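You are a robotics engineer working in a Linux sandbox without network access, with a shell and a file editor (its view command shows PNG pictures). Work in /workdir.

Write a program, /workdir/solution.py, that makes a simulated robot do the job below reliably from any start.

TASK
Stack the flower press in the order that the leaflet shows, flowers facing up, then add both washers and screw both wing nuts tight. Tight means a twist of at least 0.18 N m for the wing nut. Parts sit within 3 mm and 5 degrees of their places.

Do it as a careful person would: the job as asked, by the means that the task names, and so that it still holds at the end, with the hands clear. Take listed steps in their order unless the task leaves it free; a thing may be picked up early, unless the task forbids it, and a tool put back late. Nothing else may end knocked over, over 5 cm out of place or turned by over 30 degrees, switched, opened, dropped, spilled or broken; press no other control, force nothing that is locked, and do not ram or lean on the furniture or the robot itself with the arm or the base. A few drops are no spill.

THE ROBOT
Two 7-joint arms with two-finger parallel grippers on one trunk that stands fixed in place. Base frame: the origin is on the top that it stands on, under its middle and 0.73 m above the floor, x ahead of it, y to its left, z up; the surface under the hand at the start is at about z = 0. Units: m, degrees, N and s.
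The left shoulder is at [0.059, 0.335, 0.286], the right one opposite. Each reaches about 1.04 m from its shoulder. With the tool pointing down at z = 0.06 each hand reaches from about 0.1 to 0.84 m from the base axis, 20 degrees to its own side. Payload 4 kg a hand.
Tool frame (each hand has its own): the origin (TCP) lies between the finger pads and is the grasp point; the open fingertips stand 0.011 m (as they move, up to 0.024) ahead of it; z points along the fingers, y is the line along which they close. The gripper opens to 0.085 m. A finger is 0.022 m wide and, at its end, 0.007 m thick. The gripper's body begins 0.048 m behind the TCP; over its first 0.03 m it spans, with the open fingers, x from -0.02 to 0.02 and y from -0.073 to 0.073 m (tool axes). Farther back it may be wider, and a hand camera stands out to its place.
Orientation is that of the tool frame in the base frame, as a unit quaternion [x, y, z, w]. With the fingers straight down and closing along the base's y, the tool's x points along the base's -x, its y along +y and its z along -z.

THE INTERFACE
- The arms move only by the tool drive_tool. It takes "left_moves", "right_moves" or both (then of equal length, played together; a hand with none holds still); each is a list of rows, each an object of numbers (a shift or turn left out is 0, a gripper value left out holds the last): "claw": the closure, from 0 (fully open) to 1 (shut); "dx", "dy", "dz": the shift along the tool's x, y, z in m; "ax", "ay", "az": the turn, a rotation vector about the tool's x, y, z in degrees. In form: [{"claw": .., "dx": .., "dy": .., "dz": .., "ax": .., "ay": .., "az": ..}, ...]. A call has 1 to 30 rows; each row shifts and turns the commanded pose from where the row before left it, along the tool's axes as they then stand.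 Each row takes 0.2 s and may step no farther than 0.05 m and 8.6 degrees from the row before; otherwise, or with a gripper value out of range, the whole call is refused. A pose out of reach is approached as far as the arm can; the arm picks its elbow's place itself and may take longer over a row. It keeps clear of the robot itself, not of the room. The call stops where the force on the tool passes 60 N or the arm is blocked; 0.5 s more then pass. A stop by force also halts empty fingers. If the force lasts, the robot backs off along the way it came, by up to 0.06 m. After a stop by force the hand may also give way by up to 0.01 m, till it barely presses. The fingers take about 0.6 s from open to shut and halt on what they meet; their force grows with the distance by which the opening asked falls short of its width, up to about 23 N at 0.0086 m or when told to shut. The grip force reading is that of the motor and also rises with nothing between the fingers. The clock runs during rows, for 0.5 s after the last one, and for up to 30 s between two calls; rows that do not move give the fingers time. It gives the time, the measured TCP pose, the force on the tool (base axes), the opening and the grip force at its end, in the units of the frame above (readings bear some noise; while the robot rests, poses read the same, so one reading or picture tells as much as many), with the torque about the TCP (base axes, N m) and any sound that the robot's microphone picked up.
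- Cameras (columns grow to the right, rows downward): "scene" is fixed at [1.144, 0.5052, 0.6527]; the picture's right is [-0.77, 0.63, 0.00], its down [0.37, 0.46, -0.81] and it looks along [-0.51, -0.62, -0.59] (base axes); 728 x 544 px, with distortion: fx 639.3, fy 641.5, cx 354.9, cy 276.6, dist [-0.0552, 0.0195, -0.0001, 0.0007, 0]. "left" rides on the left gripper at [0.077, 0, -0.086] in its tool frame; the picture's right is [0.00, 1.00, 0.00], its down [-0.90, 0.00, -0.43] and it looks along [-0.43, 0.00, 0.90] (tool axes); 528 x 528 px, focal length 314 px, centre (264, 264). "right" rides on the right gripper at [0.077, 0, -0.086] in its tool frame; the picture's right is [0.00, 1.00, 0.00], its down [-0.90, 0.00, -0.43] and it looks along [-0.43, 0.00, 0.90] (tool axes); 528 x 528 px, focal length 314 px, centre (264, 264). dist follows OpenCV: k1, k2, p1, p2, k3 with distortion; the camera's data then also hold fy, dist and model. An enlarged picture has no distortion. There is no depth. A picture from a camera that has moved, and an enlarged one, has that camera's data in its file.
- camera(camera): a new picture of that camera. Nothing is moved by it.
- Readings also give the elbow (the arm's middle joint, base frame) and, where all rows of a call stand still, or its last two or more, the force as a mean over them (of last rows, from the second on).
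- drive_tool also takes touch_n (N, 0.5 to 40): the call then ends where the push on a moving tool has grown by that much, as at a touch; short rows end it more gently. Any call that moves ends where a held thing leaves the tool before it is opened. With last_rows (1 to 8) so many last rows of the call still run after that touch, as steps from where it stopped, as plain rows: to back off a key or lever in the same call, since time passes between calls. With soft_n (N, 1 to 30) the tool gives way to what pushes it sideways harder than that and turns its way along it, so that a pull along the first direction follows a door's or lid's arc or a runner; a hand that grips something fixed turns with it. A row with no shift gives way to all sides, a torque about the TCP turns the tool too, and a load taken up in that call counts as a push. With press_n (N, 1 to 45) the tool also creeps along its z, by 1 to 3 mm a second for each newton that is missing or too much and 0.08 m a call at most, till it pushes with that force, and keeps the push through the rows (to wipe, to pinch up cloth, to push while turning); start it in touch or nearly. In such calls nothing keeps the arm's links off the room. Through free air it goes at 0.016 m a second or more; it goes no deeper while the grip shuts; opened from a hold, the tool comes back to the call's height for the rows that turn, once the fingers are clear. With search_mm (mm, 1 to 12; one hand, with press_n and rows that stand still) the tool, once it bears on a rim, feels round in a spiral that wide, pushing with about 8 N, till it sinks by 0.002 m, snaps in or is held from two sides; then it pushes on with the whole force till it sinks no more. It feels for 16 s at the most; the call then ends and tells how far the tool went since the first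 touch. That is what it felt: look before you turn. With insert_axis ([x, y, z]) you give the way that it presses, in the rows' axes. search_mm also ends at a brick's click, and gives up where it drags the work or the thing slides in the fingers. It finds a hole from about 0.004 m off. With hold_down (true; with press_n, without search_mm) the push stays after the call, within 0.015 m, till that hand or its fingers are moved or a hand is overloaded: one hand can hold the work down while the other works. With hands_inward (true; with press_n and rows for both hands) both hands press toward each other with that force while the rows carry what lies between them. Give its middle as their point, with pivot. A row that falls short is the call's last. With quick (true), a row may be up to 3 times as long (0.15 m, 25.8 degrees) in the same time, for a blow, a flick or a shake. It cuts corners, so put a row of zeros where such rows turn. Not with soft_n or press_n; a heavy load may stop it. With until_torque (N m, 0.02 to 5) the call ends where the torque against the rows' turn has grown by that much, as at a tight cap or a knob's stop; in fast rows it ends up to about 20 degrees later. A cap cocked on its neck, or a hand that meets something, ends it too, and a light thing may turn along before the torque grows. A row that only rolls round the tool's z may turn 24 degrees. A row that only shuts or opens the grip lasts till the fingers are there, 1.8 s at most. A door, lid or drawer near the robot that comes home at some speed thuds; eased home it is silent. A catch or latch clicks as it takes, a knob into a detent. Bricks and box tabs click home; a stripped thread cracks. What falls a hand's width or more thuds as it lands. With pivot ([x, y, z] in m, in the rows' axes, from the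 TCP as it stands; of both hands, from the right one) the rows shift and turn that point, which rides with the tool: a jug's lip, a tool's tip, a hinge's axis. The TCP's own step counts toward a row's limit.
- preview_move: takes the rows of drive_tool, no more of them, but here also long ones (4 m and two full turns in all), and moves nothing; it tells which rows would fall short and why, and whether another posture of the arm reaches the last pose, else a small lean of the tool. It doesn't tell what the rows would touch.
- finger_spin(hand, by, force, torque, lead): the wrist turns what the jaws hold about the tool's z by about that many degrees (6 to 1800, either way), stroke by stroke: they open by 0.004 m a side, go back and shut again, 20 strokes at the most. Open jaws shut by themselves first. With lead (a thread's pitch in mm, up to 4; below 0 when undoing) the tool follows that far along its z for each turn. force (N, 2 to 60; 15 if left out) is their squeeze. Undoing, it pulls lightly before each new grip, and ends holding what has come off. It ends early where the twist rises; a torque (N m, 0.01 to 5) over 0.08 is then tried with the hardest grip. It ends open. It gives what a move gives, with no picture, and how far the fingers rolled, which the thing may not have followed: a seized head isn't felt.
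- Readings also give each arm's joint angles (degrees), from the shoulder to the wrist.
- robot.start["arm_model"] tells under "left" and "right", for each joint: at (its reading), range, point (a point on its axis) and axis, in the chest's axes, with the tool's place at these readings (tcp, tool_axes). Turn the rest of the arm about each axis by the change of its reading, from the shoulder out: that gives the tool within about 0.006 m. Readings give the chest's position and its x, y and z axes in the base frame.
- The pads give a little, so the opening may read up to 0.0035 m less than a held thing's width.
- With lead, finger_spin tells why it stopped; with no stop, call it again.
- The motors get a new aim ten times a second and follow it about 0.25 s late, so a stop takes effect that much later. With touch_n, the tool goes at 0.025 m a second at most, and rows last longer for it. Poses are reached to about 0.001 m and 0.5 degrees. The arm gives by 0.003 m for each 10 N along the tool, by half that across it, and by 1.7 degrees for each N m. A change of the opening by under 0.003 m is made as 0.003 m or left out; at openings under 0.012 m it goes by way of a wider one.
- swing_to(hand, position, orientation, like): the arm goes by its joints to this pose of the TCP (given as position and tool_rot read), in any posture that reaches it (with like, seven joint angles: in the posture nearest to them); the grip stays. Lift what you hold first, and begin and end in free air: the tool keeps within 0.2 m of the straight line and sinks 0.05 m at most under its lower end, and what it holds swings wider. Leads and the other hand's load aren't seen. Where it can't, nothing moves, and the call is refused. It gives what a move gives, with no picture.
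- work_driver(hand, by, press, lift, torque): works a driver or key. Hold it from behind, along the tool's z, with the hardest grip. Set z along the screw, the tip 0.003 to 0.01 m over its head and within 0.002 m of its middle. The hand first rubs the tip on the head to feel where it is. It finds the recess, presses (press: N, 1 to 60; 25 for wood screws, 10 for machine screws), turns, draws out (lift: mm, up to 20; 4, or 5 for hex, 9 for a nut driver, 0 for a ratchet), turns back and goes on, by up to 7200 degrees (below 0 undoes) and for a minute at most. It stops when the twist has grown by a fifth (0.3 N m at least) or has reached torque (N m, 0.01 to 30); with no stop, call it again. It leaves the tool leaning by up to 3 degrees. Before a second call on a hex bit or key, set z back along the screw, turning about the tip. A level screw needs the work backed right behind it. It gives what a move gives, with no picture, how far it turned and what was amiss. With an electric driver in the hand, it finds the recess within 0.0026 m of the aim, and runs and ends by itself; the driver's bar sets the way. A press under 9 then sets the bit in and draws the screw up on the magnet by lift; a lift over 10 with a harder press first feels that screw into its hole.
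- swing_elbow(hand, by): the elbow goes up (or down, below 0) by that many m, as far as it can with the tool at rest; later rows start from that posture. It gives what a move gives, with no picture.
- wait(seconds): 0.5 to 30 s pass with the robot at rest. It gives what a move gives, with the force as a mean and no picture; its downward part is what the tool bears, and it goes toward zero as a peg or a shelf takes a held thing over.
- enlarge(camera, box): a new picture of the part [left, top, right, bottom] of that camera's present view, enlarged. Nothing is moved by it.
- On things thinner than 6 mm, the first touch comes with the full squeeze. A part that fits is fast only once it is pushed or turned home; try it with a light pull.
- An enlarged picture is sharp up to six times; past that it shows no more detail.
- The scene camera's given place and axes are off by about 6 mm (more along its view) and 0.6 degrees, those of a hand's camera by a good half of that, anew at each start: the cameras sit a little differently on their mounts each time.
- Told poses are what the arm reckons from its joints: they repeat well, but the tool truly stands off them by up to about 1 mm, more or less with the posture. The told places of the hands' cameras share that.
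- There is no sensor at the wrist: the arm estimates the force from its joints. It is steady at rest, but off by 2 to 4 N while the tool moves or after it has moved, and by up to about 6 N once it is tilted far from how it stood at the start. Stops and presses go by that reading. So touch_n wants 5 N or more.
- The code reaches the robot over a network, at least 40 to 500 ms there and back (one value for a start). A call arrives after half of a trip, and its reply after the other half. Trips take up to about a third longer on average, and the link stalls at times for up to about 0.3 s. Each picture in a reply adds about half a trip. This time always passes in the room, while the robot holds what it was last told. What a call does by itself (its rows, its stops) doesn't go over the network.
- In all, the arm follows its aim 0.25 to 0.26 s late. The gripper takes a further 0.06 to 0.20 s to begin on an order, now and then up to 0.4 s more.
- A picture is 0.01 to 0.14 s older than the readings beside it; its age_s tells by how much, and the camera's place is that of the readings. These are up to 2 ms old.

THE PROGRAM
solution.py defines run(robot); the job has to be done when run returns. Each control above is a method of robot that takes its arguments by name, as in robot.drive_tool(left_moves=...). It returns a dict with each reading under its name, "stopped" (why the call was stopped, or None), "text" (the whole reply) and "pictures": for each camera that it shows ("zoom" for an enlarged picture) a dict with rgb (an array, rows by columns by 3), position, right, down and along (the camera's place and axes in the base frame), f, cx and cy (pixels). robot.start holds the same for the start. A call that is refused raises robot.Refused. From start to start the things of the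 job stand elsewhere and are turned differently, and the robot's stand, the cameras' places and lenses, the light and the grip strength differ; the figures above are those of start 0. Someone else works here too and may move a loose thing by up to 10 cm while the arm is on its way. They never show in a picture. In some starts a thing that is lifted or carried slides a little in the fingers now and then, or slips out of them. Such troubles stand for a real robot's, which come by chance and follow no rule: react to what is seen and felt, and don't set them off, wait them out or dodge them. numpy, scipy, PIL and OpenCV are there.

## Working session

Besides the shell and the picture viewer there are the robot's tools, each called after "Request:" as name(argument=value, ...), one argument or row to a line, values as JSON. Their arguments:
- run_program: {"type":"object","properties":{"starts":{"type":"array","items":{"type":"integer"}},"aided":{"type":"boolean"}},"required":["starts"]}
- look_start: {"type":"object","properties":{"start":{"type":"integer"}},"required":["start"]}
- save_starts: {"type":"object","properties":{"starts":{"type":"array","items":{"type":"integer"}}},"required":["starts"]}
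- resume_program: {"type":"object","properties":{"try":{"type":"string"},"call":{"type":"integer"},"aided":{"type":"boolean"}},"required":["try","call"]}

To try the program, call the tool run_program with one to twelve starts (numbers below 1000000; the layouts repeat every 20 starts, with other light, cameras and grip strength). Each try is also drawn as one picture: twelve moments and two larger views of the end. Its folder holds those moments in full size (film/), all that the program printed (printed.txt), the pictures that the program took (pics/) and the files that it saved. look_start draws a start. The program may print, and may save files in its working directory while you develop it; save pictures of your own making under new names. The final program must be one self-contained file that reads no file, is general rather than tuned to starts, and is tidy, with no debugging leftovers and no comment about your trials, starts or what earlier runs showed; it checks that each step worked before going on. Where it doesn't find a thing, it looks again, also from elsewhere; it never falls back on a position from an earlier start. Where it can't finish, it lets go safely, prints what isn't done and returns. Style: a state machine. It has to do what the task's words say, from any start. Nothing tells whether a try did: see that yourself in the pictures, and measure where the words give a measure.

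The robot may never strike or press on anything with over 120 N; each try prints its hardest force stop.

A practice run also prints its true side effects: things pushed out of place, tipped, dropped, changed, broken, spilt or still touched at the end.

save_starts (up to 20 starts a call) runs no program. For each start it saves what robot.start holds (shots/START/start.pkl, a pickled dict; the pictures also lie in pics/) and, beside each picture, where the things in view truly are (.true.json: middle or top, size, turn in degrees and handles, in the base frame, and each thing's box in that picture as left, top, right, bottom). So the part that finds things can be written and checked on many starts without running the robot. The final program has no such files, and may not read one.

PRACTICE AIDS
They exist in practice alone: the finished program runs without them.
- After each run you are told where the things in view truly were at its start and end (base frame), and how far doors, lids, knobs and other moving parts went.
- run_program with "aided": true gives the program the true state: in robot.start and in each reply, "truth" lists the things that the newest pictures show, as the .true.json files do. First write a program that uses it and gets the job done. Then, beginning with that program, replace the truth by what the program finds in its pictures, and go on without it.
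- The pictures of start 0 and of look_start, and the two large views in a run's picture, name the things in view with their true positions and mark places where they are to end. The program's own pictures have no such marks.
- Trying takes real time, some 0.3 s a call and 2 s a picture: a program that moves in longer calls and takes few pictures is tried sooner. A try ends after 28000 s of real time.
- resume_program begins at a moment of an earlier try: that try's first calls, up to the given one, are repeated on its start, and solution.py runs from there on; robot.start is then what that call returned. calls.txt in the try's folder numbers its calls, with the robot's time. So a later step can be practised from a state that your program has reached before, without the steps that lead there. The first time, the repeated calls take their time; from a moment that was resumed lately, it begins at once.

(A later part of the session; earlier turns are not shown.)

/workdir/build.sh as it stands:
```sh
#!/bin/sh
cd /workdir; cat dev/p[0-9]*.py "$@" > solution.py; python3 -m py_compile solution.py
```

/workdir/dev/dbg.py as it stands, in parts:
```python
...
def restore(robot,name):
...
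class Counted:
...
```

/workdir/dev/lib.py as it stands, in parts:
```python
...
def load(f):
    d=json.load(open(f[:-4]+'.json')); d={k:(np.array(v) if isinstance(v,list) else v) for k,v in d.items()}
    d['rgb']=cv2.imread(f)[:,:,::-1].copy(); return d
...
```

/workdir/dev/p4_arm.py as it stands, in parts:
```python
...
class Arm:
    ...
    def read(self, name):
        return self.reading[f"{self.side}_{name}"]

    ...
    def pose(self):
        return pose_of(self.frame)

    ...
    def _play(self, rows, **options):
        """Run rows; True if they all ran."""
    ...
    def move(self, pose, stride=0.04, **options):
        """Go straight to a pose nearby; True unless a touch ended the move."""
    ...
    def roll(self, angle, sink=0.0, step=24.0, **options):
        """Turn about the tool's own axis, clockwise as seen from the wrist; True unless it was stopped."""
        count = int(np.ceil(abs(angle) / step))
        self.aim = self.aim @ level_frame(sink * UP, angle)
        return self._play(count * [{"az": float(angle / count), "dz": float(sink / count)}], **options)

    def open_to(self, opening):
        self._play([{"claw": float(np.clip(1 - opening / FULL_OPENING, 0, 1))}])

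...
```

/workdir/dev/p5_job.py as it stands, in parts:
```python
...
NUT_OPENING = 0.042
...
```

Request:
resume_program(
  try="016_start1",
  call=396,
  aided=true,
)

```text
start 1: the program ran to its end; ended at 766 s after 110 calls; force stops 0; side effects: press washer is still touched; press nut is still touched; picture: runs/019_start1/film.png
truly, at the start (base frame, m): press base middle [0.548, 0.053, 0.041], turned 135.0 degrees; cardboard spacer middle [0.829, -0.048, 0.017], turned 133.0 degrees; fern blotter middle [0.387, 0.274, 0.016], turned 136.0 degrees; cardboard spacer middle [0.327, 0.214, 0.017], turned 134.0 degrees; poppy blotter middle [0.769, -0.108, 0.016], turned 133.0 degrees; cardboard spacer middle [0.709, -0.168, 0.017], turned 136.0 degrees; marigold blotter middle [0.267, 0.154, 0.016], turned 134.0 degrees; cardboard spacer middle [0.447, 0.334, 0.017], turned 133.0 degrees; lavender blotter middle [0.649, -0.228, 0.016], turned 136.0 degrees; cardboard spacer middle [0.638, 0.143, 0.017], turned 134.0 degrees; press lid middle [0.46, -0.015, 0.021], turned 134.0 degrees; washer middle [0.686, 0.0, 0.016], turned 135.0 degrees; washer middle [0.495, 0.191, 0.016], turned 135.0 degrees; wing nut middle [0.579, -0.119, 0.015], turned 120.0 degrees; wing nut middle [0.432, 0.098, 0.015], turned 96.0 degrees; flower press leaflet middle [0.314, -0.117, 0.133], turned 133.0 degrees
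truly, at the end (base frame, m): press base middle [0.528, 0.026, 0.041], turned 100.0 degrees; cardboard spacer middle [0.528, 0.026, 0.05], turned 100.0 degrees; fern blotter middle [0.528, 0.026, 0.027], turned 100.0 degrees; cardboard spacer middle [0.528, 0.026, 0.024], turned 101.0 degrees; poppy blotter middle [0.528, 0.026, 0.034], turned 101.0 degrees; cardboard spacer middle [0.528, 0.027, 0.03], turned 101.0 degrees; marigold blotter middle [0.528, 0.026, 0.04], turned 100.0 degrees; cardboard spacer middle [0.527, 0.027, 0.043], turned 100.0 degrees; lavender blotter middle [0.527, 0.027, 0.046], turned 100.0 degrees; cardboard spacer middle [0.528, 0.026, 0.037], turned 100.0 degrees; press lid middle [0.528, 0.027, 0.057], turned 100.0 degrees; washer middle [0.516, 0.092, 0.064], turned 86.0 degrees; washer middle [0.54, -0.039, 0.065], turned 98.0 degrees; wing nut middle [0.516, 0.091, 0.074], turned 51.0 degrees; wing nut middle [0.433, 0.096, 0.015], turned 96.0 degrees; blue project board middle [0.548, 0.053, 0.008], turned 135.0 degrees
step n 97 t 751.7 [499.3 102.8  88.3] az -8.6 lag 0.05 F [-3.1, -1.6, 7.5] Tz 0.19 w 0.0212 [('base', [0.522, 0.041, 0.041], 102.0), (' nut', [0.508, 0.106, 0.074], 52.0)]  
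step n 98 t 752.7 [498.9 103.4  88.3] az -13.6 lag 0.10 F [-4.1, -1.3, 8.8] Tz 0.21 w 0.0216 [('base', [0.522, 0.041, 0.041], 102.0), (' nut', [0.509, 0.106, 0.074], 52.0)]  
step n 99 t 753.7 [498.  104.5  88.4] az -18.8 lag -0.10 F [-1.6, 0.5, 9.3] Tz 0.07 w 0.0223 [('base', [0.522, 0.041, 0.041], 102.0), (' nut', [0.509, 0.106, 0.074], 51.0)]  
step n 100 t 754.7 [498.4 105.4  88.9] az -23.5 lag 0.11 F [-2.3, 2.6, 7.3] Tz 0.18 w 0.0228 [('base', [0.522, 0.041, 0.042], 102.0), (' nut', [0.51, 0.106, 0.075], 51.0)]  
step n 101 t 755.7 [498.6 106.3  88.5] az -28.6 lag 0.05 F [-2.9, 3.3, 7.1] Tz 0.08 w 0.0228 [('base', [0.523, 0.041, 0.041], 101.0), (' nut', [0.511, 0.106, 0.074], 51.0)]  
step n 102 t 756.8 [499.4 104.8  88.1] az -34.1 lag -0.42 F [-2.5, 2.0, 7.3] Tz 0.12 w 0.0228 [('base', [0.525, 0.038, 0.041], 101.0), (' nut', [0.512, 0.103, 0.074], 51.0)]  
step n 103 t 757.8 [501.4 103.1  88.4] az -39.0 lag -0.35 F [-1.5, 0.0, 8.0] Tz -0.14 w 0.0 [('base', [0.528, 0.027, 0.041], 100.0), (' nut', [0.516, 0.092, 0.074], 51.0)]  
step n 104 t 758.9 [501.9 103.2  88.3] az -44.2 lag -0.50 F [0.9, 2.2, 6.3] Tz -0.13 w 0.0 [('base', [0.528, 0.027, 0.041], 100.0), (' nut', [0.516, 0.092, 0.074], 51.0)]  
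step n 105 t 759.9 [502.2 103.5  88.3] az -49.0 lag -0.38 F [1.5, 1.8, 5.4] Tz 0.07 w 0.0 [('base', [0.528, 0.027, 0.041], 100.0), (' nut', [0.516, 0.092, 0.074], 51.0)]  
step n 106 t 760.9 [502.1 104.1  88.3] az -54.3 lag -0.60 F [2.0, 3.2, 5.5] Tz 0.02 w 0.0 [('base', [0.528, 0.027, 0.041], 100.0), (' nut', [0.516, 0.092, 0.074], 51.0)]  
step n 107 t 761.9 [502.1 104.2  88.3] az -59.2 lag -0.58 F [2.3, 3.1, 5.8] Tz 0.01 w 0.0 [('base', [0.528, 0.027, 0.041], 100.0), (' nut', [0.516, 0.092, 0.074], 51.0)]  
step n 108 t 763.6 [501.9 104.4  88.4] az -64.0 lag 0.00 F [0.4, -1.7, -0.3] Tz 0.02 w 0.0 [('base', [0.528, 0.027, 0.041], 100.0), (' nut', [0.516, 0.092, 0.074], 51.0)] stopped in row 1 (right hand): the held thing left the tool; the comma 
step n 109 t 764.6 [502.2 104.5  88.6] az -69.0 lag 0.04 F [0.1, -0.5, 0.6] Tz 0.03 w 0.0 [('base', [0.528, 0.026, 0.041], 100.0), (' nut', [0.516, 0.091, 0.074], 51.0)]  
step n 110 t 765.6 [502.5 104.6  88.3] az -73.9 lag 0.11 F [0.3, -1.5, 1.0] Tz -0.08 w 0.0 [('base', [0.528, 0.026, 0.041], 100.0), (' nut', [0.516, 0.091, 0.074], 51.0)]
```

```bash
cd /workdir && cut -c1-230 runs/019_start1/printed.txt | head -50
```

```text
grip n 4 t 581.7 [500.8  99.5  94.7] az 130.3 lag 0.32 F [1.4, -0.9, 0.0] Tz -0.09 w 0.0129 [('base', [0.548, 0.054, 0.041], 135.0), (' nut', [0.501, 0.1, 0.079], 152.0)]  
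 pressed n 5 t 582.7 [500.9  99.7  94.6] az 130.2 lag 0.21 F [-0.6, -3.3, 7.7] Tz -0.13 w 0.0129 [('base', [0.548, 0.054, 0.041], 135.0), (' nut', [0.501, 0.1, 0.079], 152.0)]  
stroke 0 n 6 t 586.1 [500.8 100.2  93.9] az -49.6 lag 0.36 F [-0.7, -1.2, 6.9] Tz -0.16 w 0.0124 [('base', [0.548, 0.054, 0.041], 135.0), (' nut', [0.501, 0.1, 0.079], -27.0)]  
   open n 8 t 590.1 [500.4  99.5  94.4] az -49.7 lag 0.32 F [2.4, -1.9, 0.3] Tz -0.08 w 0.0421 [('base', [0.548, 0.053, 0.041], 135.0), (' nut', [0.501, 0.099, 0.079], -27.0)]  
 pressed n 12 t 597.1 [500.8  99.   94.4] az 130.3 lag 0.32 F [-0.3, -5.4, 9.4] Tz -0.25 w 0.0124 [('base', [0.548, 0.053, 0.041], 135.0), (' nut', [0.501, 0.099, 0.079], -27.0)]  
stroke 1 n 13 t 599.8 [501.7  99.6  94.4] az 63.4 lag 0.00 F [-0.4, -3.4, -0.6] Tz 0.01 w 0.0124 [('base', [0.548, 0.053, 0.041], 135.0), (' nut', [0.502, 0.099, 0.079], -94.0)] stopped in row 5 (right hand): the torque grew by th
   open n 15 t 602.2 [501.2  99.1  94.3] az 63.4 lag -0.00 F [-0.1, -1.9, -1.0] Tz -0.02 w 0.0421 [('base', [0.548, 0.053, 0.041], 135.0), (' nut', [0.501, 0.099, 0.078], -94.0)]  
 pressed n 19 t 607.3 [500.9  99.4  93.5] az 129.9 lag -0.06 F [-1.9, -2.8, 7.4] Tz -0.1 w 0.0129 [('base', [0.548, 0.053, 0.041], 135.0), (' nut', [0.501, 0.099, 0.078], -71.0)]  
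stroke 2 n 20 t 610.7 [501.7  98.9  92.7] az -50.1 lag -0.06 F [0.8, -4.6, 6.8] Tz -0.04 w 0.0129 [('base', [0.548, 0.053, 0.041], 135.0), (' nut', [0.501, 0.099, 0.078], 109.0)]  
   open n 22 t 613.1 [500.5  99.   93. ] az -50.1 lag -0.06 F [0.1, -4.2, 0.2] Tz -0.02 w 0.0421 [('base', [0.548, 0.053, 0.041], 136.0), (' nut', [0.501, 0.099, 0.078], 109.0)]  
 pressed n 26 t 619.8 [500.7  99.2  93.2] az 129.8 lag -0.11 F [-1.9, -4.8, 7.3] Tz -0.23 w 0.0129 [('base', [0.548, 0.053, 0.041], 135.0), (' nut', [0.501, 0.1, 0.078], 109.0)]  
stroke 3 n 27 t 624.4 [501.1  99.8  92. ] az -50.1 lag -0.01 F [-0.1, -1.8, 4.6] Tz -0.08 w 0.0129 [('base', [0.548, 0.053, 0.041], 135.0), (' nut', [0.501, 0.1, 0.077], -71.0)]  
   open n 29 t 628.4 [501.3  99.   92.6] az -50.2 lag -0.11 F [0.2, -2.2, 0.1] Tz -0.18 w 0.0421 [('base', [0.548, 0.053, 0.041], 136.0), (' nut', [0.501, 0.099, 0.077], -71.0)]  
 pressed n 33 t 635.1 [500.6  99.2  91.9] az 129.8 lag -0.17 F [-1.0, -5.3, 4.5] Tz 0.16 w 0.0129 [('base', [0.548, 0.053, 0.041], 135.0), (' nut', [0.501, 0.1, 0.077], -71.0)]  
stroke 4 n 34 t 638.5 [500.6  99.9  91. ] az -49.8 lag 0.19 F [-3.3, -3.8, 6.7] Tz 0.01 w 0.0129 [('base', [0.548, 0.053, 0.041], 135.0), (' nut', [0.501, 0.1, 0.077], 109.0)]  
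   open n 36 t 641.0 [500.8  98.7  92.5] az -49.9 lag 0.08 F [-1.1, -4.2, 1.3] Tz -0.06 w 0.0421 [('base', [0.548, 0.052, 0.041], 136.0), (' nut', [0.501, 0.099, 0.077], 109.0)]  
 pressed n 40 t 648.0 [500.3  99.   91.8] az 129.9 lag -0.07 F [-0.6, -4.2, 9.5] Tz -0.06 w 0.0129 [('base', [0.548, 0.053, 0.041], 136.0), (' nut', [0.501, 0.099, 0.077], 109.0)]  
stroke 5 n 41 t 651.4 [501.7  98.2  91. ] az -50.1 lag -0.07 F [-1.3, -4.2, 6.5] Tz -0.04 w 0.0129 [('base', [0.548, 0.053, 0.041], 135.0), (' nut', [0.501, 0.099, 0.076], -71.0)]  
   open n 43 t 653.8 [500.7  98.7  92.2] az -49.9 lag 0.08 F [-0.4, -2.8, 0.5] Tz -0.06 w 0.0421 [('base', [0.547, 0.053, 0.041], 136.0), (' nut', [0.5, 0.099, 0.076], -71.0)]  
 pressed n 47 t 660.6 [500.9  99.   90.6] az 129.8 lag -0.18 F [-1.7, -3.8, 5.5] Tz -0.26 w 0.0129 [('base', [0.547, 0.054, 0.041], 135.0), (' nut', [0.5, 0.1, 0.077], -71.0)]  
stroke 6 n 48 t 665.8 [500.  101.   89.7] az -49.7 lag 0.29 F [-2.6, 0.5, 4.9] Tz -0.03 w 0.0129 [('base', [0.547, 0.054, 0.041], 135.0), (' nut', [0.501, 0.1, 0.076], 109.0)]  
   open n 50 t 668.2 [501.2  99.1  91.5] az -50.1 lag -0.07 F [1.1, -1.2, -0.1] Tz -0.08 w 0.0421 [('base', [0.548, 0.052, 0.041], 135.0), (' nut', [0.502, 0.098, 0.076], 109.0)]  
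 pressed n 54 t 675.4 [500.7  99.   90.6] az 130.1 lag 0.12 F [-1.7, -4.3, 8.4] Tz -0.05 w 0.0129 [('base', [0.548, 0.052, 0.041], 135.0), (' nut', [0.502, 0.099, 0.076], 109.0)]  
stroke 7 n 55 t 678.7 [502.1  98.   90.2] az -50.1 lag -0.03 F [0.8, -2.4, 5.1] Tz 0.02 w 0.0129 [('base', [0.548, 0.052, 0.041], 135.0), (' nut', [0.502, 0.099, 0.075], -71.0)]  
   open n 57 t 681.1 [500.7  99.   91.2] az -50.1 lag -0.03 F [-0.6, -0.7, -1.5] Tz -0.05 w 0.0421 [('base', [0.547, 0.053, 0.041], 135.0), (' nut', [0.5, 0.1, 0.075], -71.0)]  
 pressed n 61 t 688.4 [500.9  98.9  90.1] az 130.1 lag 0.07 F [-2.8, -3.3, 8.5] Tz -0.13 w 0.0129 [('base', [0.547, 0.054, 0.041], 135.0), (' nut', [0.5, 0.1, 0.075], -71.0)]  
stroke 8 n 62 t 692.7 [500.3 101.2  89.4] az -49.5 lag 0.43 F [-1.5, 2.2, 4.9] Tz -0.15 w 0.0129 [('base', [0.547, 0.054, 0.041], 135.0), (' nut', [0.501, 0.101, 0.075], 109.0)]  
   open n 64 t 696.6 [500.9  99.1  89.9] az -49.9 lag 0.07 F [0.0, -0.8, -0.8] Tz -0.25 w 0.0421 [('base', [0.548, 0.052, 0.041], 135.0), (' nut', [0.502, 0.099, 0.075], 109.0)]  
 pressed n 68 t 703.5 [501.1  99.   89.6] az 130.3 lag 0.27 F [-2.4, -4.6, 8.4] Tz -0.03 w 0.0129 [('base', [0.548, 0.052, 0.041], 135.0), (' nut', [0.502, 0.099, 0.075], 109.0)]  
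stroke 9 n 69 t 707.5 [502.2  98.3  89.4] az -49.6 lag 0.32 F [0.0, -4.0, 7.3] Tz 0.06 w 0.0129 [('base', [0.548, 0.052, 0.041], 135.0), (' nut', [0.502, 0.099, 0.074], -70.0)]  
   open n 71 t 710.1 [500.8  98.9  89.1] az -49.6 lag 0.32 F [0.2, -1.7, 0.7] Tz -0.07 w 0.0421 [('base', [0.547, 0.052, 0.041], 135.0), (' nut', [0.501, 0.099, 0.075], -70.0)]  
 pressed n 75 t 717.5 [501.1  99.1  89.2] az 130.1 lag 0.12 F [-2.1, -3.6, 6.8] Tz -0.14 w 0.0129 [('base', [0.547, 0.053, 0.041], 134.0), (' nut', [0.501, 0.1, 0.074], -70.0)]  
stroke 10 n 76 t 723.0 [503.3  97.3  88.8] az -49.7 lag 0.33 F [-0.9, -5.7, 6.4] Tz 0.14 w 0.0129 [('base', [0.546, 0.052, 0.041], 133.0), (' nut', [0.501, 0.1, 0.074], 150.0)]  
   open n 78 t 725.3 [500.9  98.6  89.1] az -50.2 lag -0.14 F [0.8, -3.5, -0.9] Tz 0.03 w 0.0421 [('base', [0.543, 0.052, 0.041], 132.0), (' nut', [0.499, 0.101, 0.074], 150.0)]  
 pressed n 82 t 732.1 [501.   99.6  89. ] az 130.1 lag 0.06 F [0.5, -0.2, 5.6] Tz -0.08 w 0.0129 [('base', [0.544, 0.053, 0.041], 132.0), (' nut', [0.5, 0.102, 0.074], 150.0)]  
stroke 11 n 83 t 735.6 [503.1  99.1  88.7] az 26.4 lag 0.00 F [1.9, -2.9, -1.0] Tz 0.16 w 0.0145 [('base', [0.522, 0.037, 0.041], 103.0), (' nut', [0.506, 0.102, 0.074], 53.0)] stopped in row 9 (right hand): the torque grew by the
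   open n 85 t 738.0 [500.  100.1  89.3] az 25.7 lag -0.69 F [0.6, -1.8, -0.1] Tz -0.07 w 0.0423 [('base', [0.521, 0.038, 0.041], 104.0), (' nut', [0.506, 0.102, 0.074], 53.0)]  
CALL 85
shut n 87 t 741.2 [499.8 100.5  88.8] az 35.6 lag -0.71 F [-0.7, -1.3, 1.0] Tz -0.25 w 0.0129 [('base', [0.52, 0.04, 0.041], 104.0), (' nut', [0.505, 0.104, 0.074], 54.0)]  
 pressed n 88 t 742.1 [500.  100.6  88.7] az 35.6 lag -0.71 F [-4.2, -5.0, 11.7] Tz -0.23 w 0.0129 [('base', [0.52, 0.04, 0.041], 104.0), (' nut', [0.505, 0.104, 0.074], 54.0)]  
step n 89 t 743.4 [500.2 101.1  88.6] az 31.3 lag -0.02 F [-3.6, -2.8, 10.1] Tz 0.36 w 0.0131 [('base', [0.52, 0.04, 0.041], 103.0), (' nut', [0.505, 0.104, 0.074], 53.0)]  
step n 90 t 744.4 [500.2 100.9  88.5] az 26.3 lag 0.00 F [-2.8, -3.5, 9.0] Tz 0.27 w 0.0147 [('base', [0.52, 0.04, 0.041], 103.0), (' nut', [0.505, 0.104, 0.074], 53.0)]  
step n 91 t 745.4 [499.8 100.6  88.4] az 21.6 lag 0.22 F [-2.1, -4.1, 10.4] Tz 0.32 w 0.0161 [('base', [0.52, 0.04, 0.041], 103.0), (' nut', [0.505, 0.104, 0.074], 53.0)]  
step n 92 t 746.4 [500.9 101.4  88.3] az 16.3 lag -0.02 F [-1.8, -3.2, 9.2] Tz 0.3 w 0.0173 [('base', [0.521, 0.041, 0.041], 102.0), (' nut', [0.507, 0.105, 0.074], 52.0)]  
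step n 93 t 747.5 [500.4 101.4  88.3] az 11.3 lag -0.09 F [-2.6, -1.2, 9.1] Tz 0.33 w 0.0184 [('base', [0.521, 0.041, 0.041], 102.0), (' nut', [0.507, 0.105, 0.074], 52.0)]  
step n 94 t 748.5 [500.1 101.6  88.3] az 6.5 lag 0.19 F [-5.4, -2.6, 10.0] Tz 0.29 w 0.0191 [('base', [0.521, 0.041, 0.041], 102.0), (' nut', [0.507, 0.105, 0.074], 52.0)]  
step n 95 t 749.7 [500.  101.9  88.2] az 1.1 lag -0.20 F [-4.0, -5.2, 10.3] Tz 0.08 w 0.0205 [('base', [0.521, 0.041, 0.041], 102.0), (' nut', [0.507, 0.106, 0.074], 52.0)]  
step n 96 t 750.7 [499.4 102.4  88.2] az -3.7 lag -0.02 F [-2.3, -2.8, 9.0] Tz 0.18 w 0.0207 [('base', [0.521, 0.041, 0.041], 102.0), (' nut', [0.508, 0.106, 0.074], 52.0)]  
step n 97 t 751.7 [499.3 102.8  88.3] az -8.6 lag 0.05 F [-3.1, -1.6, 7.5] Tz 0.19 w 0.0212 [('base', [0.522, 0.041, 0.041], 102.0), (' nut', [0.508, 0.106, 0.074], 52.0)]  
step n 98 t 752.7 [498.9 103.4  88.3] az -13.6 lag 0.10 F [-4.1, -1.3, 8.8] Tz 0.21 w 0.0216 [('base', [0.522, 0.041, 0.041], 102.0), (' nut', [0.509, 0.106, 0.074], 52.0)]  
```

```bash
cd /workdir && cat > dev/e8.py <<'E'
def run(robot):
    robot=Counted(robot); job=restore(robot,'emb.pkl'); arm=job.load.arm; arm.reading=robot.start; arm.aim=arm.frame
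    def st(tag,pic=True):
        r=arm.reading; T=r.get('truth') or []
        T=[(t['name'][-4:],t['centre'],t['yaw']) for t in T if ('nut' in t['name'] and t['centre'][2]>0.04) or 'base' in t['name']]
        print(tag,robot.n,r['clock'],arm.pose[:3]*1000,'az %.1f'%arm.pose[3],'F',arm.read('ft_force'),'Tz',arm.read('torque')[2],'w',arm.opening,T,(r['stopped'] or '')[:70],r.get('sound') or '',flush=True)
    arm.move(np.array([*job.top[:2],0.0935,-50,0])); arm.roll(-180); arm.open_to(0); st('grip')
    arm._play([{}]*3,press_n=22); st('pressed'); print(arm.reading['text'][:900])
    arm._play([{}]*1); st('still')
    for k in range(12):
        arm.roll(15,press_n=22); st('step')
        if arm.opening>0.0142: break
    arm._play([{}]*1); st('still')
    arm._play([{'az':-15.}],press_n=22); st('back')
    arm._play([{'dz':-0.01}]); st('up')
    arm.open_to(NUT_OPENING); st('open')
E
./build.sh dev/dbg.py dev/_emb.py dev/e8.py
```

```text
(no output)
```

Request:
resume_program(
  try="019_start1",
  call=460,
  aided=true,
)

```text
start 1: the program ran to its end; ended at 725 s after 21 calls; force stops 0; side effects: none; picture: runs/020_start1/film.png
truly, at the start (base frame, m): press base middle [0.548, 0.053, 0.041], turned 135.0 degrees; cardboard spacer middle [0.829, -0.048, 0.017], turned 133.0 degrees; fern blotter middle [0.387, 0.274, 0.016], turned 136.0 degrees; cardboard spacer middle [0.327, 0.214, 0.017], turned 134.0 degrees; poppy blotter middle [0.769, -0.108, 0.016], turned 133.0 degrees; cardboard spacer middle [0.709, -0.168, 0.017], turned 136.0 degrees; marigold blotter middle [0.267, 0.154, 0.016], turned 134.0 degrees; cardboard spacer middle [0.447, 0.334, 0.017], turned 133.0 degrees; lavender blotter middle [0.649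, -0.228, 0.016], turned 136.0 degrees; cardboard spacer middle [0.638, 0.143, 0.017], turned 134.0 degrees; press lid middle [0.46, -0.015, 0.021], turned 134.0 degrees; washer middle [0.686, 0.0, 0.016], turned 135.0 degrees; washer middle [0.495, 0.191, 0.016], turned 135.0 degrees; wing nut middle [0.579, -0.119, 0.015], turned 120.0 degrees; wing nut middle [0.432, 0.098, 0.015], turned 96.0 degrees; flower press leaflet middle [0.314, -0.117, 0.133], turned 133.0 degrees
truly, at the end (base frame, m): press base middle [0.548, 0.053, 0.041], turned 134.0 degrees; cardboard spacer middle [0.548, 0.053, 0.05], turned 133.0 degrees; fern blotter middle [0.549, 0.054, 0.027], turned 134.0 degrees; cardboard spacer middle [0.549, 0.053, 0.024], turned 134.0 degrees; cardboard spacer middle [0.548, 0.054, 0.03], turned 134.0 degrees; marigold blotter middle [0.549, 0.053, 0.04], turned 134.0 degrees; cardboard spacer middle [0.548, 0.053, 0.043], turned 134.0 degrees; lavender blotter middle [0.548, 0.053, 0.047], turned 134.0 degrees; cardboard spacer middle [0.549, 0.054, 0.037], turned 134.0 degrees; press lid middle [0.548, 0.054, 0.058], turned 133.0 degrees; washer middle [0.502, 0.101, 0.064], turned 114.0 degrees; washer middle [0.594, 0.006, 0.065], turned 133.0 degrees; wing nut middle [0.503, 0.101, 0.075], turned -57.0 degrees; wing nut middle [0.433, 0.096, 0.015], turned 96.0 degrees; blue project board middle [0.548, 0.053, 0.008], turned 135.0 degrees; flower press leaflet middle [0.314, -0.117, 0.133], turned 133.0 degrees
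.548, 0.052, 0.041], 135.0), (' nut', [0.502, 0.099, 0.075], 93.0)]  
step 7 707.1 [501.7  99.9  89.2] az 100.0 F [-3.8, -6.1, 19.9] Tz -0.02 w 0.0129 [('base', [0.548, 0.052, 0.041], 135.0), (' nut', [0.502, 0.099, 0.075], 78.0)]  
step 8 708.3 [502.  100.1  89.2] az 85.4 F [-5.1, -5.6, 23.7] Tz -0.1 w 0.0129 [('base', [0.548, 0.052, 0.041], 135.0), (' nut', [0.502, 0.099, 0.075], 64.0)]  
step 9 709.6 [502.3 100.   89. ] az 70.2 F [-5.1, -6.5, 20.6] Tz 0.09 w 0.0129 [('base', [0.548, 0.052, 0.041], 135.0), (' nut', [0.502, 0.099, 0.075], 49.0)]  
step 10 710.8 [502.5 100.   89. ] az 55.0 F [-2.6, -6.7, 22.6] Tz -0.14 w 0.0129 [('base', [0.548, 0.052, 0.041], 134.0), (' nut', [0.502, 0.1, 0.075], 34.0)]  
step 11 712.0 [502.8 100.   89. ] az 40.1 F [-3.6, -6.0, 20.6] Tz -0.14 w 0.0129 [('base', [0.548, 0.052, 0.041], 134.0), (' nut', [0.502, 0.1, 0.075], 19.0)]  
step 12 713.2 [502.9 100.   89. ] az 25.2 F [-2.4, -7.0, 23.5] Tz -0.11 w 0.0129 [('base', [0.548, 0.052, 0.041], 134.0), (' nut', [0.502, 0.1, 0.075], 4.0)]  
step 13 714.4 [503.   99.8  89.1] az 10.3 F [-1.8, -6.1, 21.0] Tz -0.02 w 0.0129 [('base', [0.548, 0.052, 0.041], 134.0), (' nut', [0.502, 0.1, 0.075], -10.0)]  
step 14 715.5 [503.2  99.6  89. ] az -4.9 F [-0.8, -5.7, 20.8] Tz -0.04 w 0.0129 [('base', [0.548, 0.052, 0.041], 134.0), (' nut', [0.502, 0.1, 0.075], -26.0)]  
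step 15 716.7 [503.3  99.5  89. ] az -20.0 F [-4.9, -6.0, 21.5] Tz 0.0 w 0.0129 [('base', [0.548, 0.053, 0.041], 134.0), (' nut', [0.502, 0.1, 0.075], -41.0)]  
step 16 717.9 [503.3  99.5  89. ] az -34.7 F [-4.6, -8.3, 21.4] Tz 0.09 w 0.0129 [('base', [0.548, 0.053, 0.041], 134.0), (' nut', [0.503, 0.1, 0.074], -55.0)]  
step 17 719.1 [503.2  99.3  89.1] az -49.9 F [-3.1, -7.3, 22.0] Tz 0.04 w 0.0129 [('base', [0.548, 0.053, 0.041], 134.0), (' nut', [0.503, 0.1, 0.074], -71.0)]  
still 18 720.1 [503.3  99.4  89.1] az -50.1 F [-3.1, -7.3, 22.3] Tz -0.03 w 0.0129 [('base', [0.548, 0.053, 0.041], 134.0), (' nut', [0.503, 0.101, 0.074], -71.0)]  
back 19 721.3 [503.5  99.8  89.2] az -35.3 F [-3.2, -7.1, 20.7] Tz -0.21 w 0.0129 [('base', [0.548, 0.053, 0.041], 134.0), (' nut', [0.503, 0.101, 0.074], -57.0)]  
up 20 722.3 [503.4  99.7  89.2] az -35.2 F [0.9, -3.3, 8.2] Tz 0.0 w 0.0129 [('base', [0.548, 0.053, 0.041], 134.0), (' nut', [0.503, 0.101, 0.075], -57.0)]  
open 21 724.4 [503.3  99.6  89.1] az -35.2 F [-1.1, -2.8, 0.2] Tz -0.07 w 0.0421 [('base', [0.548, 0.053, 0.041], 134.0), (' nut', [0.503, 0.101, 0.075], -57.0)]
```

```bash
cd /workdir && cut -c1-330 runs/020_start1/printed.txt | head -24
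```

```text
grip 3 702.3 [500.7  99.1  93.6] az 129.8 F [1.0, -1.4, 0.3] Tz -0.05 w 0.0129 [('base', [0.548, 0.052, 0.041], 135.0), (' nut', [0.502, 0.099, 0.075], 109.0)]  
pressed 4 703.7 [501.1  99.1  89.3] az 129.8 F [-2.3, -7.3, 14.9] Tz -0.06 w 0.0124 [('base', [0.548, 0.052, 0.041], 135.0), (' nut', [0.502, 0.099, 0.075], 108.0)]  
clock: 703.7
left_position: [0.3819, 0.6223, 0.3704]
left_tool_rot: [0.905, -0.425, 0.001, 0.0]
left_ft_force: [1.5, 1.0, -0.3]
left_mean force: [1.38, 0.96, -0.2]
left_torque: [0.14, 0.31, -0.07]
left_gripper_width: 0.0361
left_grip_force: 0.1
left_joint angles: [-63.6, 19.4, -31.6, 74.2, 9.9, 89.0, 83.6]
left_elbow: [0.1151, 0.4551, 0.6841]
right_position: [0.5011, 0.0991, 0.0893]
right_tool_rot: [0.424, 0.906, 0.003, 0.001]
right_ft_force: [-2.3, -7.3, 14.9]
right_mean force: [-1.84, -5.35, 12.32]
right_torque: [-0.06, 0.28, -0.06]
right_gripper_width: 0.0124
right_grip_force: 22.5
right_joint angles: [21.2, 66.0, -60.6, 63.4, 54.7, 77.0, 55.6]
right_elbow: [0.419, -0.2, 0.4619]
right joints allow a turn about the tool's z of: [290.0, -120.0]
chest position: [0.0, -0.0, 0.2858]
chest axes: [[1.0, 0.0, 0.0002], [0.0, 1.0, 0.0], [-0.0002, 0.0, 1.0]]
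```

```bash
cd /workdir && cat > dev/e8.py <<'E'
def run(robot):
    robot=Counted(robot); job=restore(robot,'emb.pkl'); arm=job.load.arm; arm.reading=robot.start; arm.aim=arm.frame
    def st(tag,pic=True):
        r=arm.reading; T=r.get('truth') or []
        T=[(t['centre'],t['yaw']) for t in T if ('nut' in t['name'] and t['centre'][2]>0.04) or 'base' in t['name']]
        print(tag,r['clock'],arm.pose[:3]*1000,'az %.1f'%arm.pose[3],'F',arm.read('ft_force'),'Tz',arm.read('torque')[2],'w',arm.opening,T,(r['stopped'] or '')[:70],r.get('sound') or '',flush=True)
    arm.move(np.array([*job.top[:2],0.095,-35,0])); st('up')
    arm.aim=arm.frame
    arm.roll(-180); arm.move(np.array([*job.top[:2],0.091,145,0])); arm.open_to(0); st('grip')
    arm._play([{}]*3,press_n=22); st('pressed')
    for k in range(22):
        arm.roll(10,press_n=22); st('step')
        if arm.opening>0.0142: break
    arm._play([{'az':-10.}],press_n=22); st('back')
    arm.open_to(NUT_OPENING); st('open')
    arm._play([{'dz':-0.01}]); st('up')
E
./build.sh dev/dbg.py dev/_emb.py dev/e8.py
```

```text
(no output)
```

Request:
resume_program(
  try="020_start1",
  call=481,
  aided=true,
)

```text
start 1: the program ran to its end; ended at 761 s after 30 calls; force stops 0; side effects: press top is still touched; picture: runs/021_start1/film.png
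truly, at the start (base frame, m): press base middle [0.548, 0.053, 0.041], turned 135.0 degrees; cardboard spacer middle [0.829, -0.048, 0.017], turned 133.0 degrees; fern blotter middle [0.387, 0.274, 0.016], turned 136.0 degrees; cardboard spacer middle [0.327, 0.214, 0.017], turned 134.0 degrees; poppy blotter middle [0.769, -0.108, 0.016], turned 133.0 degrees; cardboard spacer middle [0.709, -0.168, 0.017], turned 136.0 degrees; marigold blotter middle [0.267, 0.154, 0.016], turned 134.0 degrees; cardboard spacer middle [0.447, 0.334, 0.017], turned 133.0 degrees; lavender blotter middle [0.649, -0.228, 0.016], turned 136.0 degrees; cardboard spacer middle [0.638, 0.143, 0.017], turned 134.0 degrees; press lid middle [0.46, -0.015, 0.021], turned 134.0 degrees; washer middle [0.686, 0.0, 0.016], turned 135.0 degrees; washer middle [0.495, 0.191, 0.016], turned 135.0 degrees; wing nut middle [0.579, -0.119, 0.015], turned 120.0 degrees; wing nut middle [0.432, 0.098, 0.015], turned 96.0 degrees; flower press leaflet middle [0.314, -0.117, 0.133], turned 133.0 degrees
truly, at the end (base frame, m): press base middle [0.548, 0.053, 0.041], turned 133.0 degrees; cardboard spacer middle [0.548, 0.054, 0.05], turned 133.0 degrees; fern blotter middle [0.549, 0.054, 0.027], turned 133.0 degrees; cardboard spacer middle [0.549, 0.053, 0.024], turned 133.0 degrees; cardboard spacer middle [0.547, 0.054, 0.03], turned 133.0 degrees; marigold blotter middle [0.548, 0.053, 0.04], turned 133.0 degrees; cardboard spacer middle [0.547, 0.054, 0.043], turned 133.0 degrees; lavender blotter middle [0.547, 0.053, 0.046], turned 133.0 degrees; cardboard spacer middle [0.548, 0.054, 0.037], turned 133.0 degrees; press lid middle [0.547, 0.054, 0.058], turned 133.0 degrees; washer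 middle [0.502, 0.102, 0.064], turned 113.0 degrees; washer middle [0.593, 0.006, 0.065], turned 132.0 degrees; wing nut middle [0.503, 0.101, 0.074], turned 134.0 degrees; wing nut middle [0.433, 0.096, 0.015], turned 96.0 degrees; blue project board middle [0.549, 0.053, 0.008], turned 135.0 degrees; flower press leaflet middle [0.314, -0.117, 0.133], turned 133.0 degrees
.0), ([0.502, 0.101, 0.074], -135.0)]  
step 742.7 [502.1 100.4  88.9] az 55.3 F [-6.0, -6.7, 24.0] Tz -0.05 w 0.0129 [([0.548, 0.053, 0.041], 134.0), ([0.503, 0.101, 0.074], -145.0)]  
step 743.7 [502.2 100.5  88.9] az 45.2 F [-4.9, -6.1, 22.5] Tz 0.06 w 0.0129 [([0.548, 0.053, 0.041], 134.0), ([0.503, 0.101, 0.074], -155.0)]  
step 744.8 [502.3 100.6  88.8] az 35.2 F [-4.6, -5.6, 22.3] Tz 0.03 w 0.0129 [([0.548, 0.053, 0.041], 134.0), ([0.503, 0.101, 0.074], -164.0)]  
step 745.8 [502.3 100.6  88.8] az 25.3 F [-2.6, -4.9, 21.6] Tz 0.0 w 0.0129 [([0.548, 0.053, 0.041], 134.0), ([0.503, 0.101, 0.074], -174.0)]  
step 746.9 [502.3 100.7  88.8] az 15.4 F [-2.2, -4.2, 20.8] Tz 0.06 w 0.0129 [([0.548, 0.053, 0.041], 133.0), ([0.503, 0.101, 0.074], 177.0)]  
step 748.0 [502.4 100.7  88.8] az 5.2 F [-2.2, -4.2, 21.2] Tz -0.1 w 0.0129 [([0.548, 0.053, 0.041], 133.0), ([0.503, 0.101, 0.074], 167.0)]  
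step 749.1 [502.6 100.9  88.7] az -4.5 F [-4.4, -5.0, 23.2] Tz 0.22 w 0.0129 [([0.548, 0.053, 0.041], 133.0), ([0.503, 0.101, 0.074], 158.0)]  
step 750.2 [502.9 100.9  88.6] az -14.4 F [-3.7, -3.7, 20.1] Tz -0.15 w 0.0129 [([0.548, 0.053, 0.041], 133.0), ([0.503, 0.101, 0.074], 149.0)]  
step 751.3 [503.8 100.5  88.4] az -24.7 F [-2.7, -2.6, 21.7] Tz 0.06 w 0.0136 [([0.548, 0.053, 0.041], 133.0), ([0.503, 0.101, 0.074], 148.0)]  
step 752.4 [504.6  99.8  88.5] az -35.0 F [-2.9, -4.0, 22.0] Tz 0.04 w 0.0136 [([0.548, 0.053, 0.041], 133.0), ([0.503, 0.101, 0.074], 148.0)]  
step 753.5 [504.8  99.1  88.6] az -44.9 F [0.0, -6.5, 22.5] Tz -0.32 w 0.0131 [([0.548, 0.053, 0.041], 133.0), ([0.503, 0.101, 0.074], 148.0)]  
step 754.5 [504.7  98.7  88.6] az -54.7 F [-0.2, -7.4, 21.7] Tz 0.11 w 0.0129 [([0.548, 0.053, 0.041], 133.0), ([0.503, 0.102, 0.074], 145.0)]  
step 755.6 [504.4  98.7  88.6] az -64.7 F [-2.5, -7.2, 22.3] Tz 0.31 w 0.0129 [([0.548, 0.053, 0.041], 133.0), ([0.503, 0.102, 0.074], 136.0)]  
step 756.6 [503.9  98.9  88.6] az -74.8 F [-0.5, -6.4, 22.1] Tz 0.01 w 0.0129 [([0.548, 0.053, 0.041], 133.0), ([0.503, 0.102, 0.074], 126.0)]  
back 757.7 [504.4  99.2  88.6] az -65.6 F [-2.7, -7.0, 20.3] Tz -0.28 w 0.0129 [([0.548, 0.053, 0.041], 133.0), ([0.503, 0.102, 0.074], 133.0)]  
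open 759.5 [504.2  99.5  88.7] az -65.5 F [1.2, -2.3, -2.0] Tz -0.05 w 0.0421 [([0.548, 0.053, 0.041], 133.0), ([0.503, 0.102, 0.074], 134.0)]  
up 760.6 [502.2  98.9  85.2] az -65.0 F [3.0, -1.5, 2.5] Tz -0.08 w 0.0421 [([0.548, 0.053, 0.041], 133.0), ([0.503, 0.101, 0.074], 134.0)]
```

```bash
cd /workdir && cut -c1-230 runs/021_start1/printed.txt | head -14
```

```text
up 725.4 [498.7  99.3  90. ] az -34.8 F [-0.7, -2.3, 1.6] Tz -0.24 w 0.0421 [([0.548, 0.053, 0.041], 134.0), ([0.503, 0.101, 0.075], -57.0)]  
grip 731.5 [501.1  98.8  91.1] az 145.0 F [-0.4, -0.8, -0.5] Tz -0.18 w 0.0129 [([0.547, 0.052, 0.041], 134.0), ([0.501, 0.099, 0.075], -56.0)]  
pressed 733.0 [502.   99.7  89.1] az 145.0 F [-4.1, -5.8, 18.4] Tz -0.1 w 0.0129 [([0.548, 0.053, 0.041], 134.0), ([0.502, 0.1, 0.074], -56.0)]  
step 734.1 [501.9  99.7  89.1] az 135.3 F [-2.7, -4.7, 21.4] Tz -0.03 w 0.0129 [([0.548, 0.053, 0.041], 134.0), ([0.502, 0.1, 0.074], -66.0)]  
step 735.1 [502.   99.8  89. ] az 125.0 F [-2.8, -6.7, 21.8] Tz -0.05 w 0.0129 [([0.548, 0.053, 0.041], 134.0), ([0.502, 0.1, 0.074], -76.0)]  
step 736.2 [502.1  99.8  89. ] az 115.3 F [-2.0, -4.5, 18.3] Tz 0.15 w 0.0129 [([0.548, 0.053, 0.041], 134.0), ([0.502, 0.1, 0.074], -85.0)]  
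step 737.3 [502.1  99.9  88.9] az 105.2 F [-6.4, -4.4, 22.7] Tz 0.18 w 0.0129 [([0.548, 0.053, 0.041], 134.0), ([0.502, 0.1, 0.074], -96.0)]  
step 738.3 [502.   99.9  88.9] az 95.4 F [-4.2, -5.1, 21.1] Tz 0.02 w 0.0129 [([0.548, 0.053, 0.041], 134.0), ([0.502, 0.1, 0.074], -105.0)]  
step 739.4 [502.2 100.   88.9] az 85.1 F [-5.0, -6.5, 23.1] Tz 0.05 w 0.0129 [([0.548, 0.053, 0.041], 134.0), ([0.502, 0.101, 0.074], -115.0)]  
step 740.5 [502.2 100.1  88.9] az 75.3 F [-4.4, -6.6, 22.0] Tz -0.16 w 0.0129 [([0.548, 0.053, 0.041], 134.0), ([0.502, 0.101, 0.074], -125.0)]  
step 741.6 [502.3 100.2  88.8] az 65.2 F [-5.3, -3.6, 20.6] Tz 0.13 w 0.0129 [([0.548, 0.053, 0.041], 134.0), ([0.502, 0.101, 0.074], -135.0)]  
step 742.7 [502.1 100.4  88.9] az 55.3 F [-6.0, -6.7, 24.0] Tz -0.05 w 0.0129 [([0.548, 0.053, 0.041], 134.0), ([0.503, 0.101, 0.074], -145.0)]  
step 743.7 [502.2 100.5  88.9] az 45.2 F [-4.9, -6.1, 22.5] Tz 0.06 w 0.0129 [([0.548, 0.053, 0.041], 134.0), ([0.503, 0.101, 0.074], -155.0)]  
step 744.8 [502.3 100.6  88.8] az 35.2 F [-4.6, -5.6, 22.3] Tz 0.03 w 0.0129 [([0.548, 0.053, 0.041], 134.0), ([0.503, 0.101, 0.074], -164.0)]  
```

```bash
cd /workdir && ls runs/009_start10/pics | head -30; cat mont.py; python3 mont.py v/a.png 2 728 runs/009_start10/pics/007_scene.png runs/009_start10/pics/008_zoom.png runs/009_start10/pics/009_zoom.png runs/009_start10/pics/010_zoom.png
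```

```text
000_left.json
000_left.png
000_right.json
000_right.png
000_scene.json
000_scene.png
006_scene.json
006_scene.png
007_zoom.json
007_zoom.png
008_zoom.json
008_zoom.png
009_zoom.json
009_zoom.png
012_left.json
012_left.png
013_zoom.json
013_zoom.png
014_zoom.json
014_zoom.png
016_left.json
016_left.png
017_zoom.json
017_zoom.png
018_zoom.json
018_zoom.png
021_left.json
021_left.png
022_zoom.json
022_zoom.png
import sys,cv2,numpy as np
def mont(files,out,cols=3,size=None,label=True):
    ims=[]
    for f in files:
        im=cv2.imread(f) if isinstance(f,str) else f
        if size: 
            s=size/max(im.shape[:2]); im=cv2.resize(im,None,fx=s,fy=s,interpolation=cv2.INTER_AREA if s<1 else cv2.INTER_CUBIC)
        if label and isinstance(f,str): cv2.putText(im,f.split('/')[-1][:-4],(5,18),0,0.55,(0,255,255),2)
        ims.append(im)
    h=max(i.shape[0] for i in ims); w=max(i.shape[1] for i in ims)
    cols=min(cols,len(ims)); rows=(len(ims)+cols-1)//cols
    M=np.zeros((rows*h,cols*w,3),np.uint8)
    for k,i in enumerate(ims): M[k//cols*h:k//cols*h+i.shape[0],k%cols*w:k%cols*w+i.shape[1]]=i
    cv2.imwrite(out,M)
if __name__=='__main__':
    mont(sys.argv[4:],sys.argv[1],int(sys.argv[2]),int(sys.argv[3]) or None)[ WARN:0@0.009] global loadsave.cpp:275 findDecoder imread_('runs/009_start10/pics/007_scene.png'): can't open/read file: check file path/integrity
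Traceback (most recent call last):
  File "/workdir/mont.py", line 16, in <module>
    mont(sys.argv[4:],sys.argv[1],int(sys.argv[2]),int(sys.argv[3]) or None)
    ~~~~^^^^^^^^^^^^^^^^^^^^^^^^^^^^^^^^^^^^^^^^^^^^^^^^^^^^^^^^^^^^^^^^^^^^
  File "/workdir/mont.py", line 7, in mont
    s=size/max(im.shape[:2]); im=cv2.resize(im,None,fx=s,fy=s,interpolation=cv2.INTER_AREA if s<1 else cv2.INTER_CUBIC)
               ^^^^^^^^
AttributeError: 'NoneType' object has no attribute 'shape'
```

```bash
cd /workdir && python3 mont.py v/a.png 2 728 runs/009_start10/pics/006_scene.png runs/009_start10/pics/007_zoom.png runs/009_start10/pics/008_zoom.png runs/009_start10/pics/009_zoom.png; ls runs/009_start10/ runs/009_start10/pics/*.true.json 2>&1 | head -20
```

```text
ls: cannot access 'runs/009_start10/pics/*.true.json': No such file or directory
runs/009_start10/:
calls.txt
film
film.png
fit001.jpg
fit002.jpg
fit003.jpg
fit004.jpg
fit005.jpg
fit006.jpg
fit007.jpg
fit008.jpg
fit009.jpg
fit010.jpg
fit011.jpg
fit012.jpg
fit013.jpg
fit014.jpg
fit015.jpg
```

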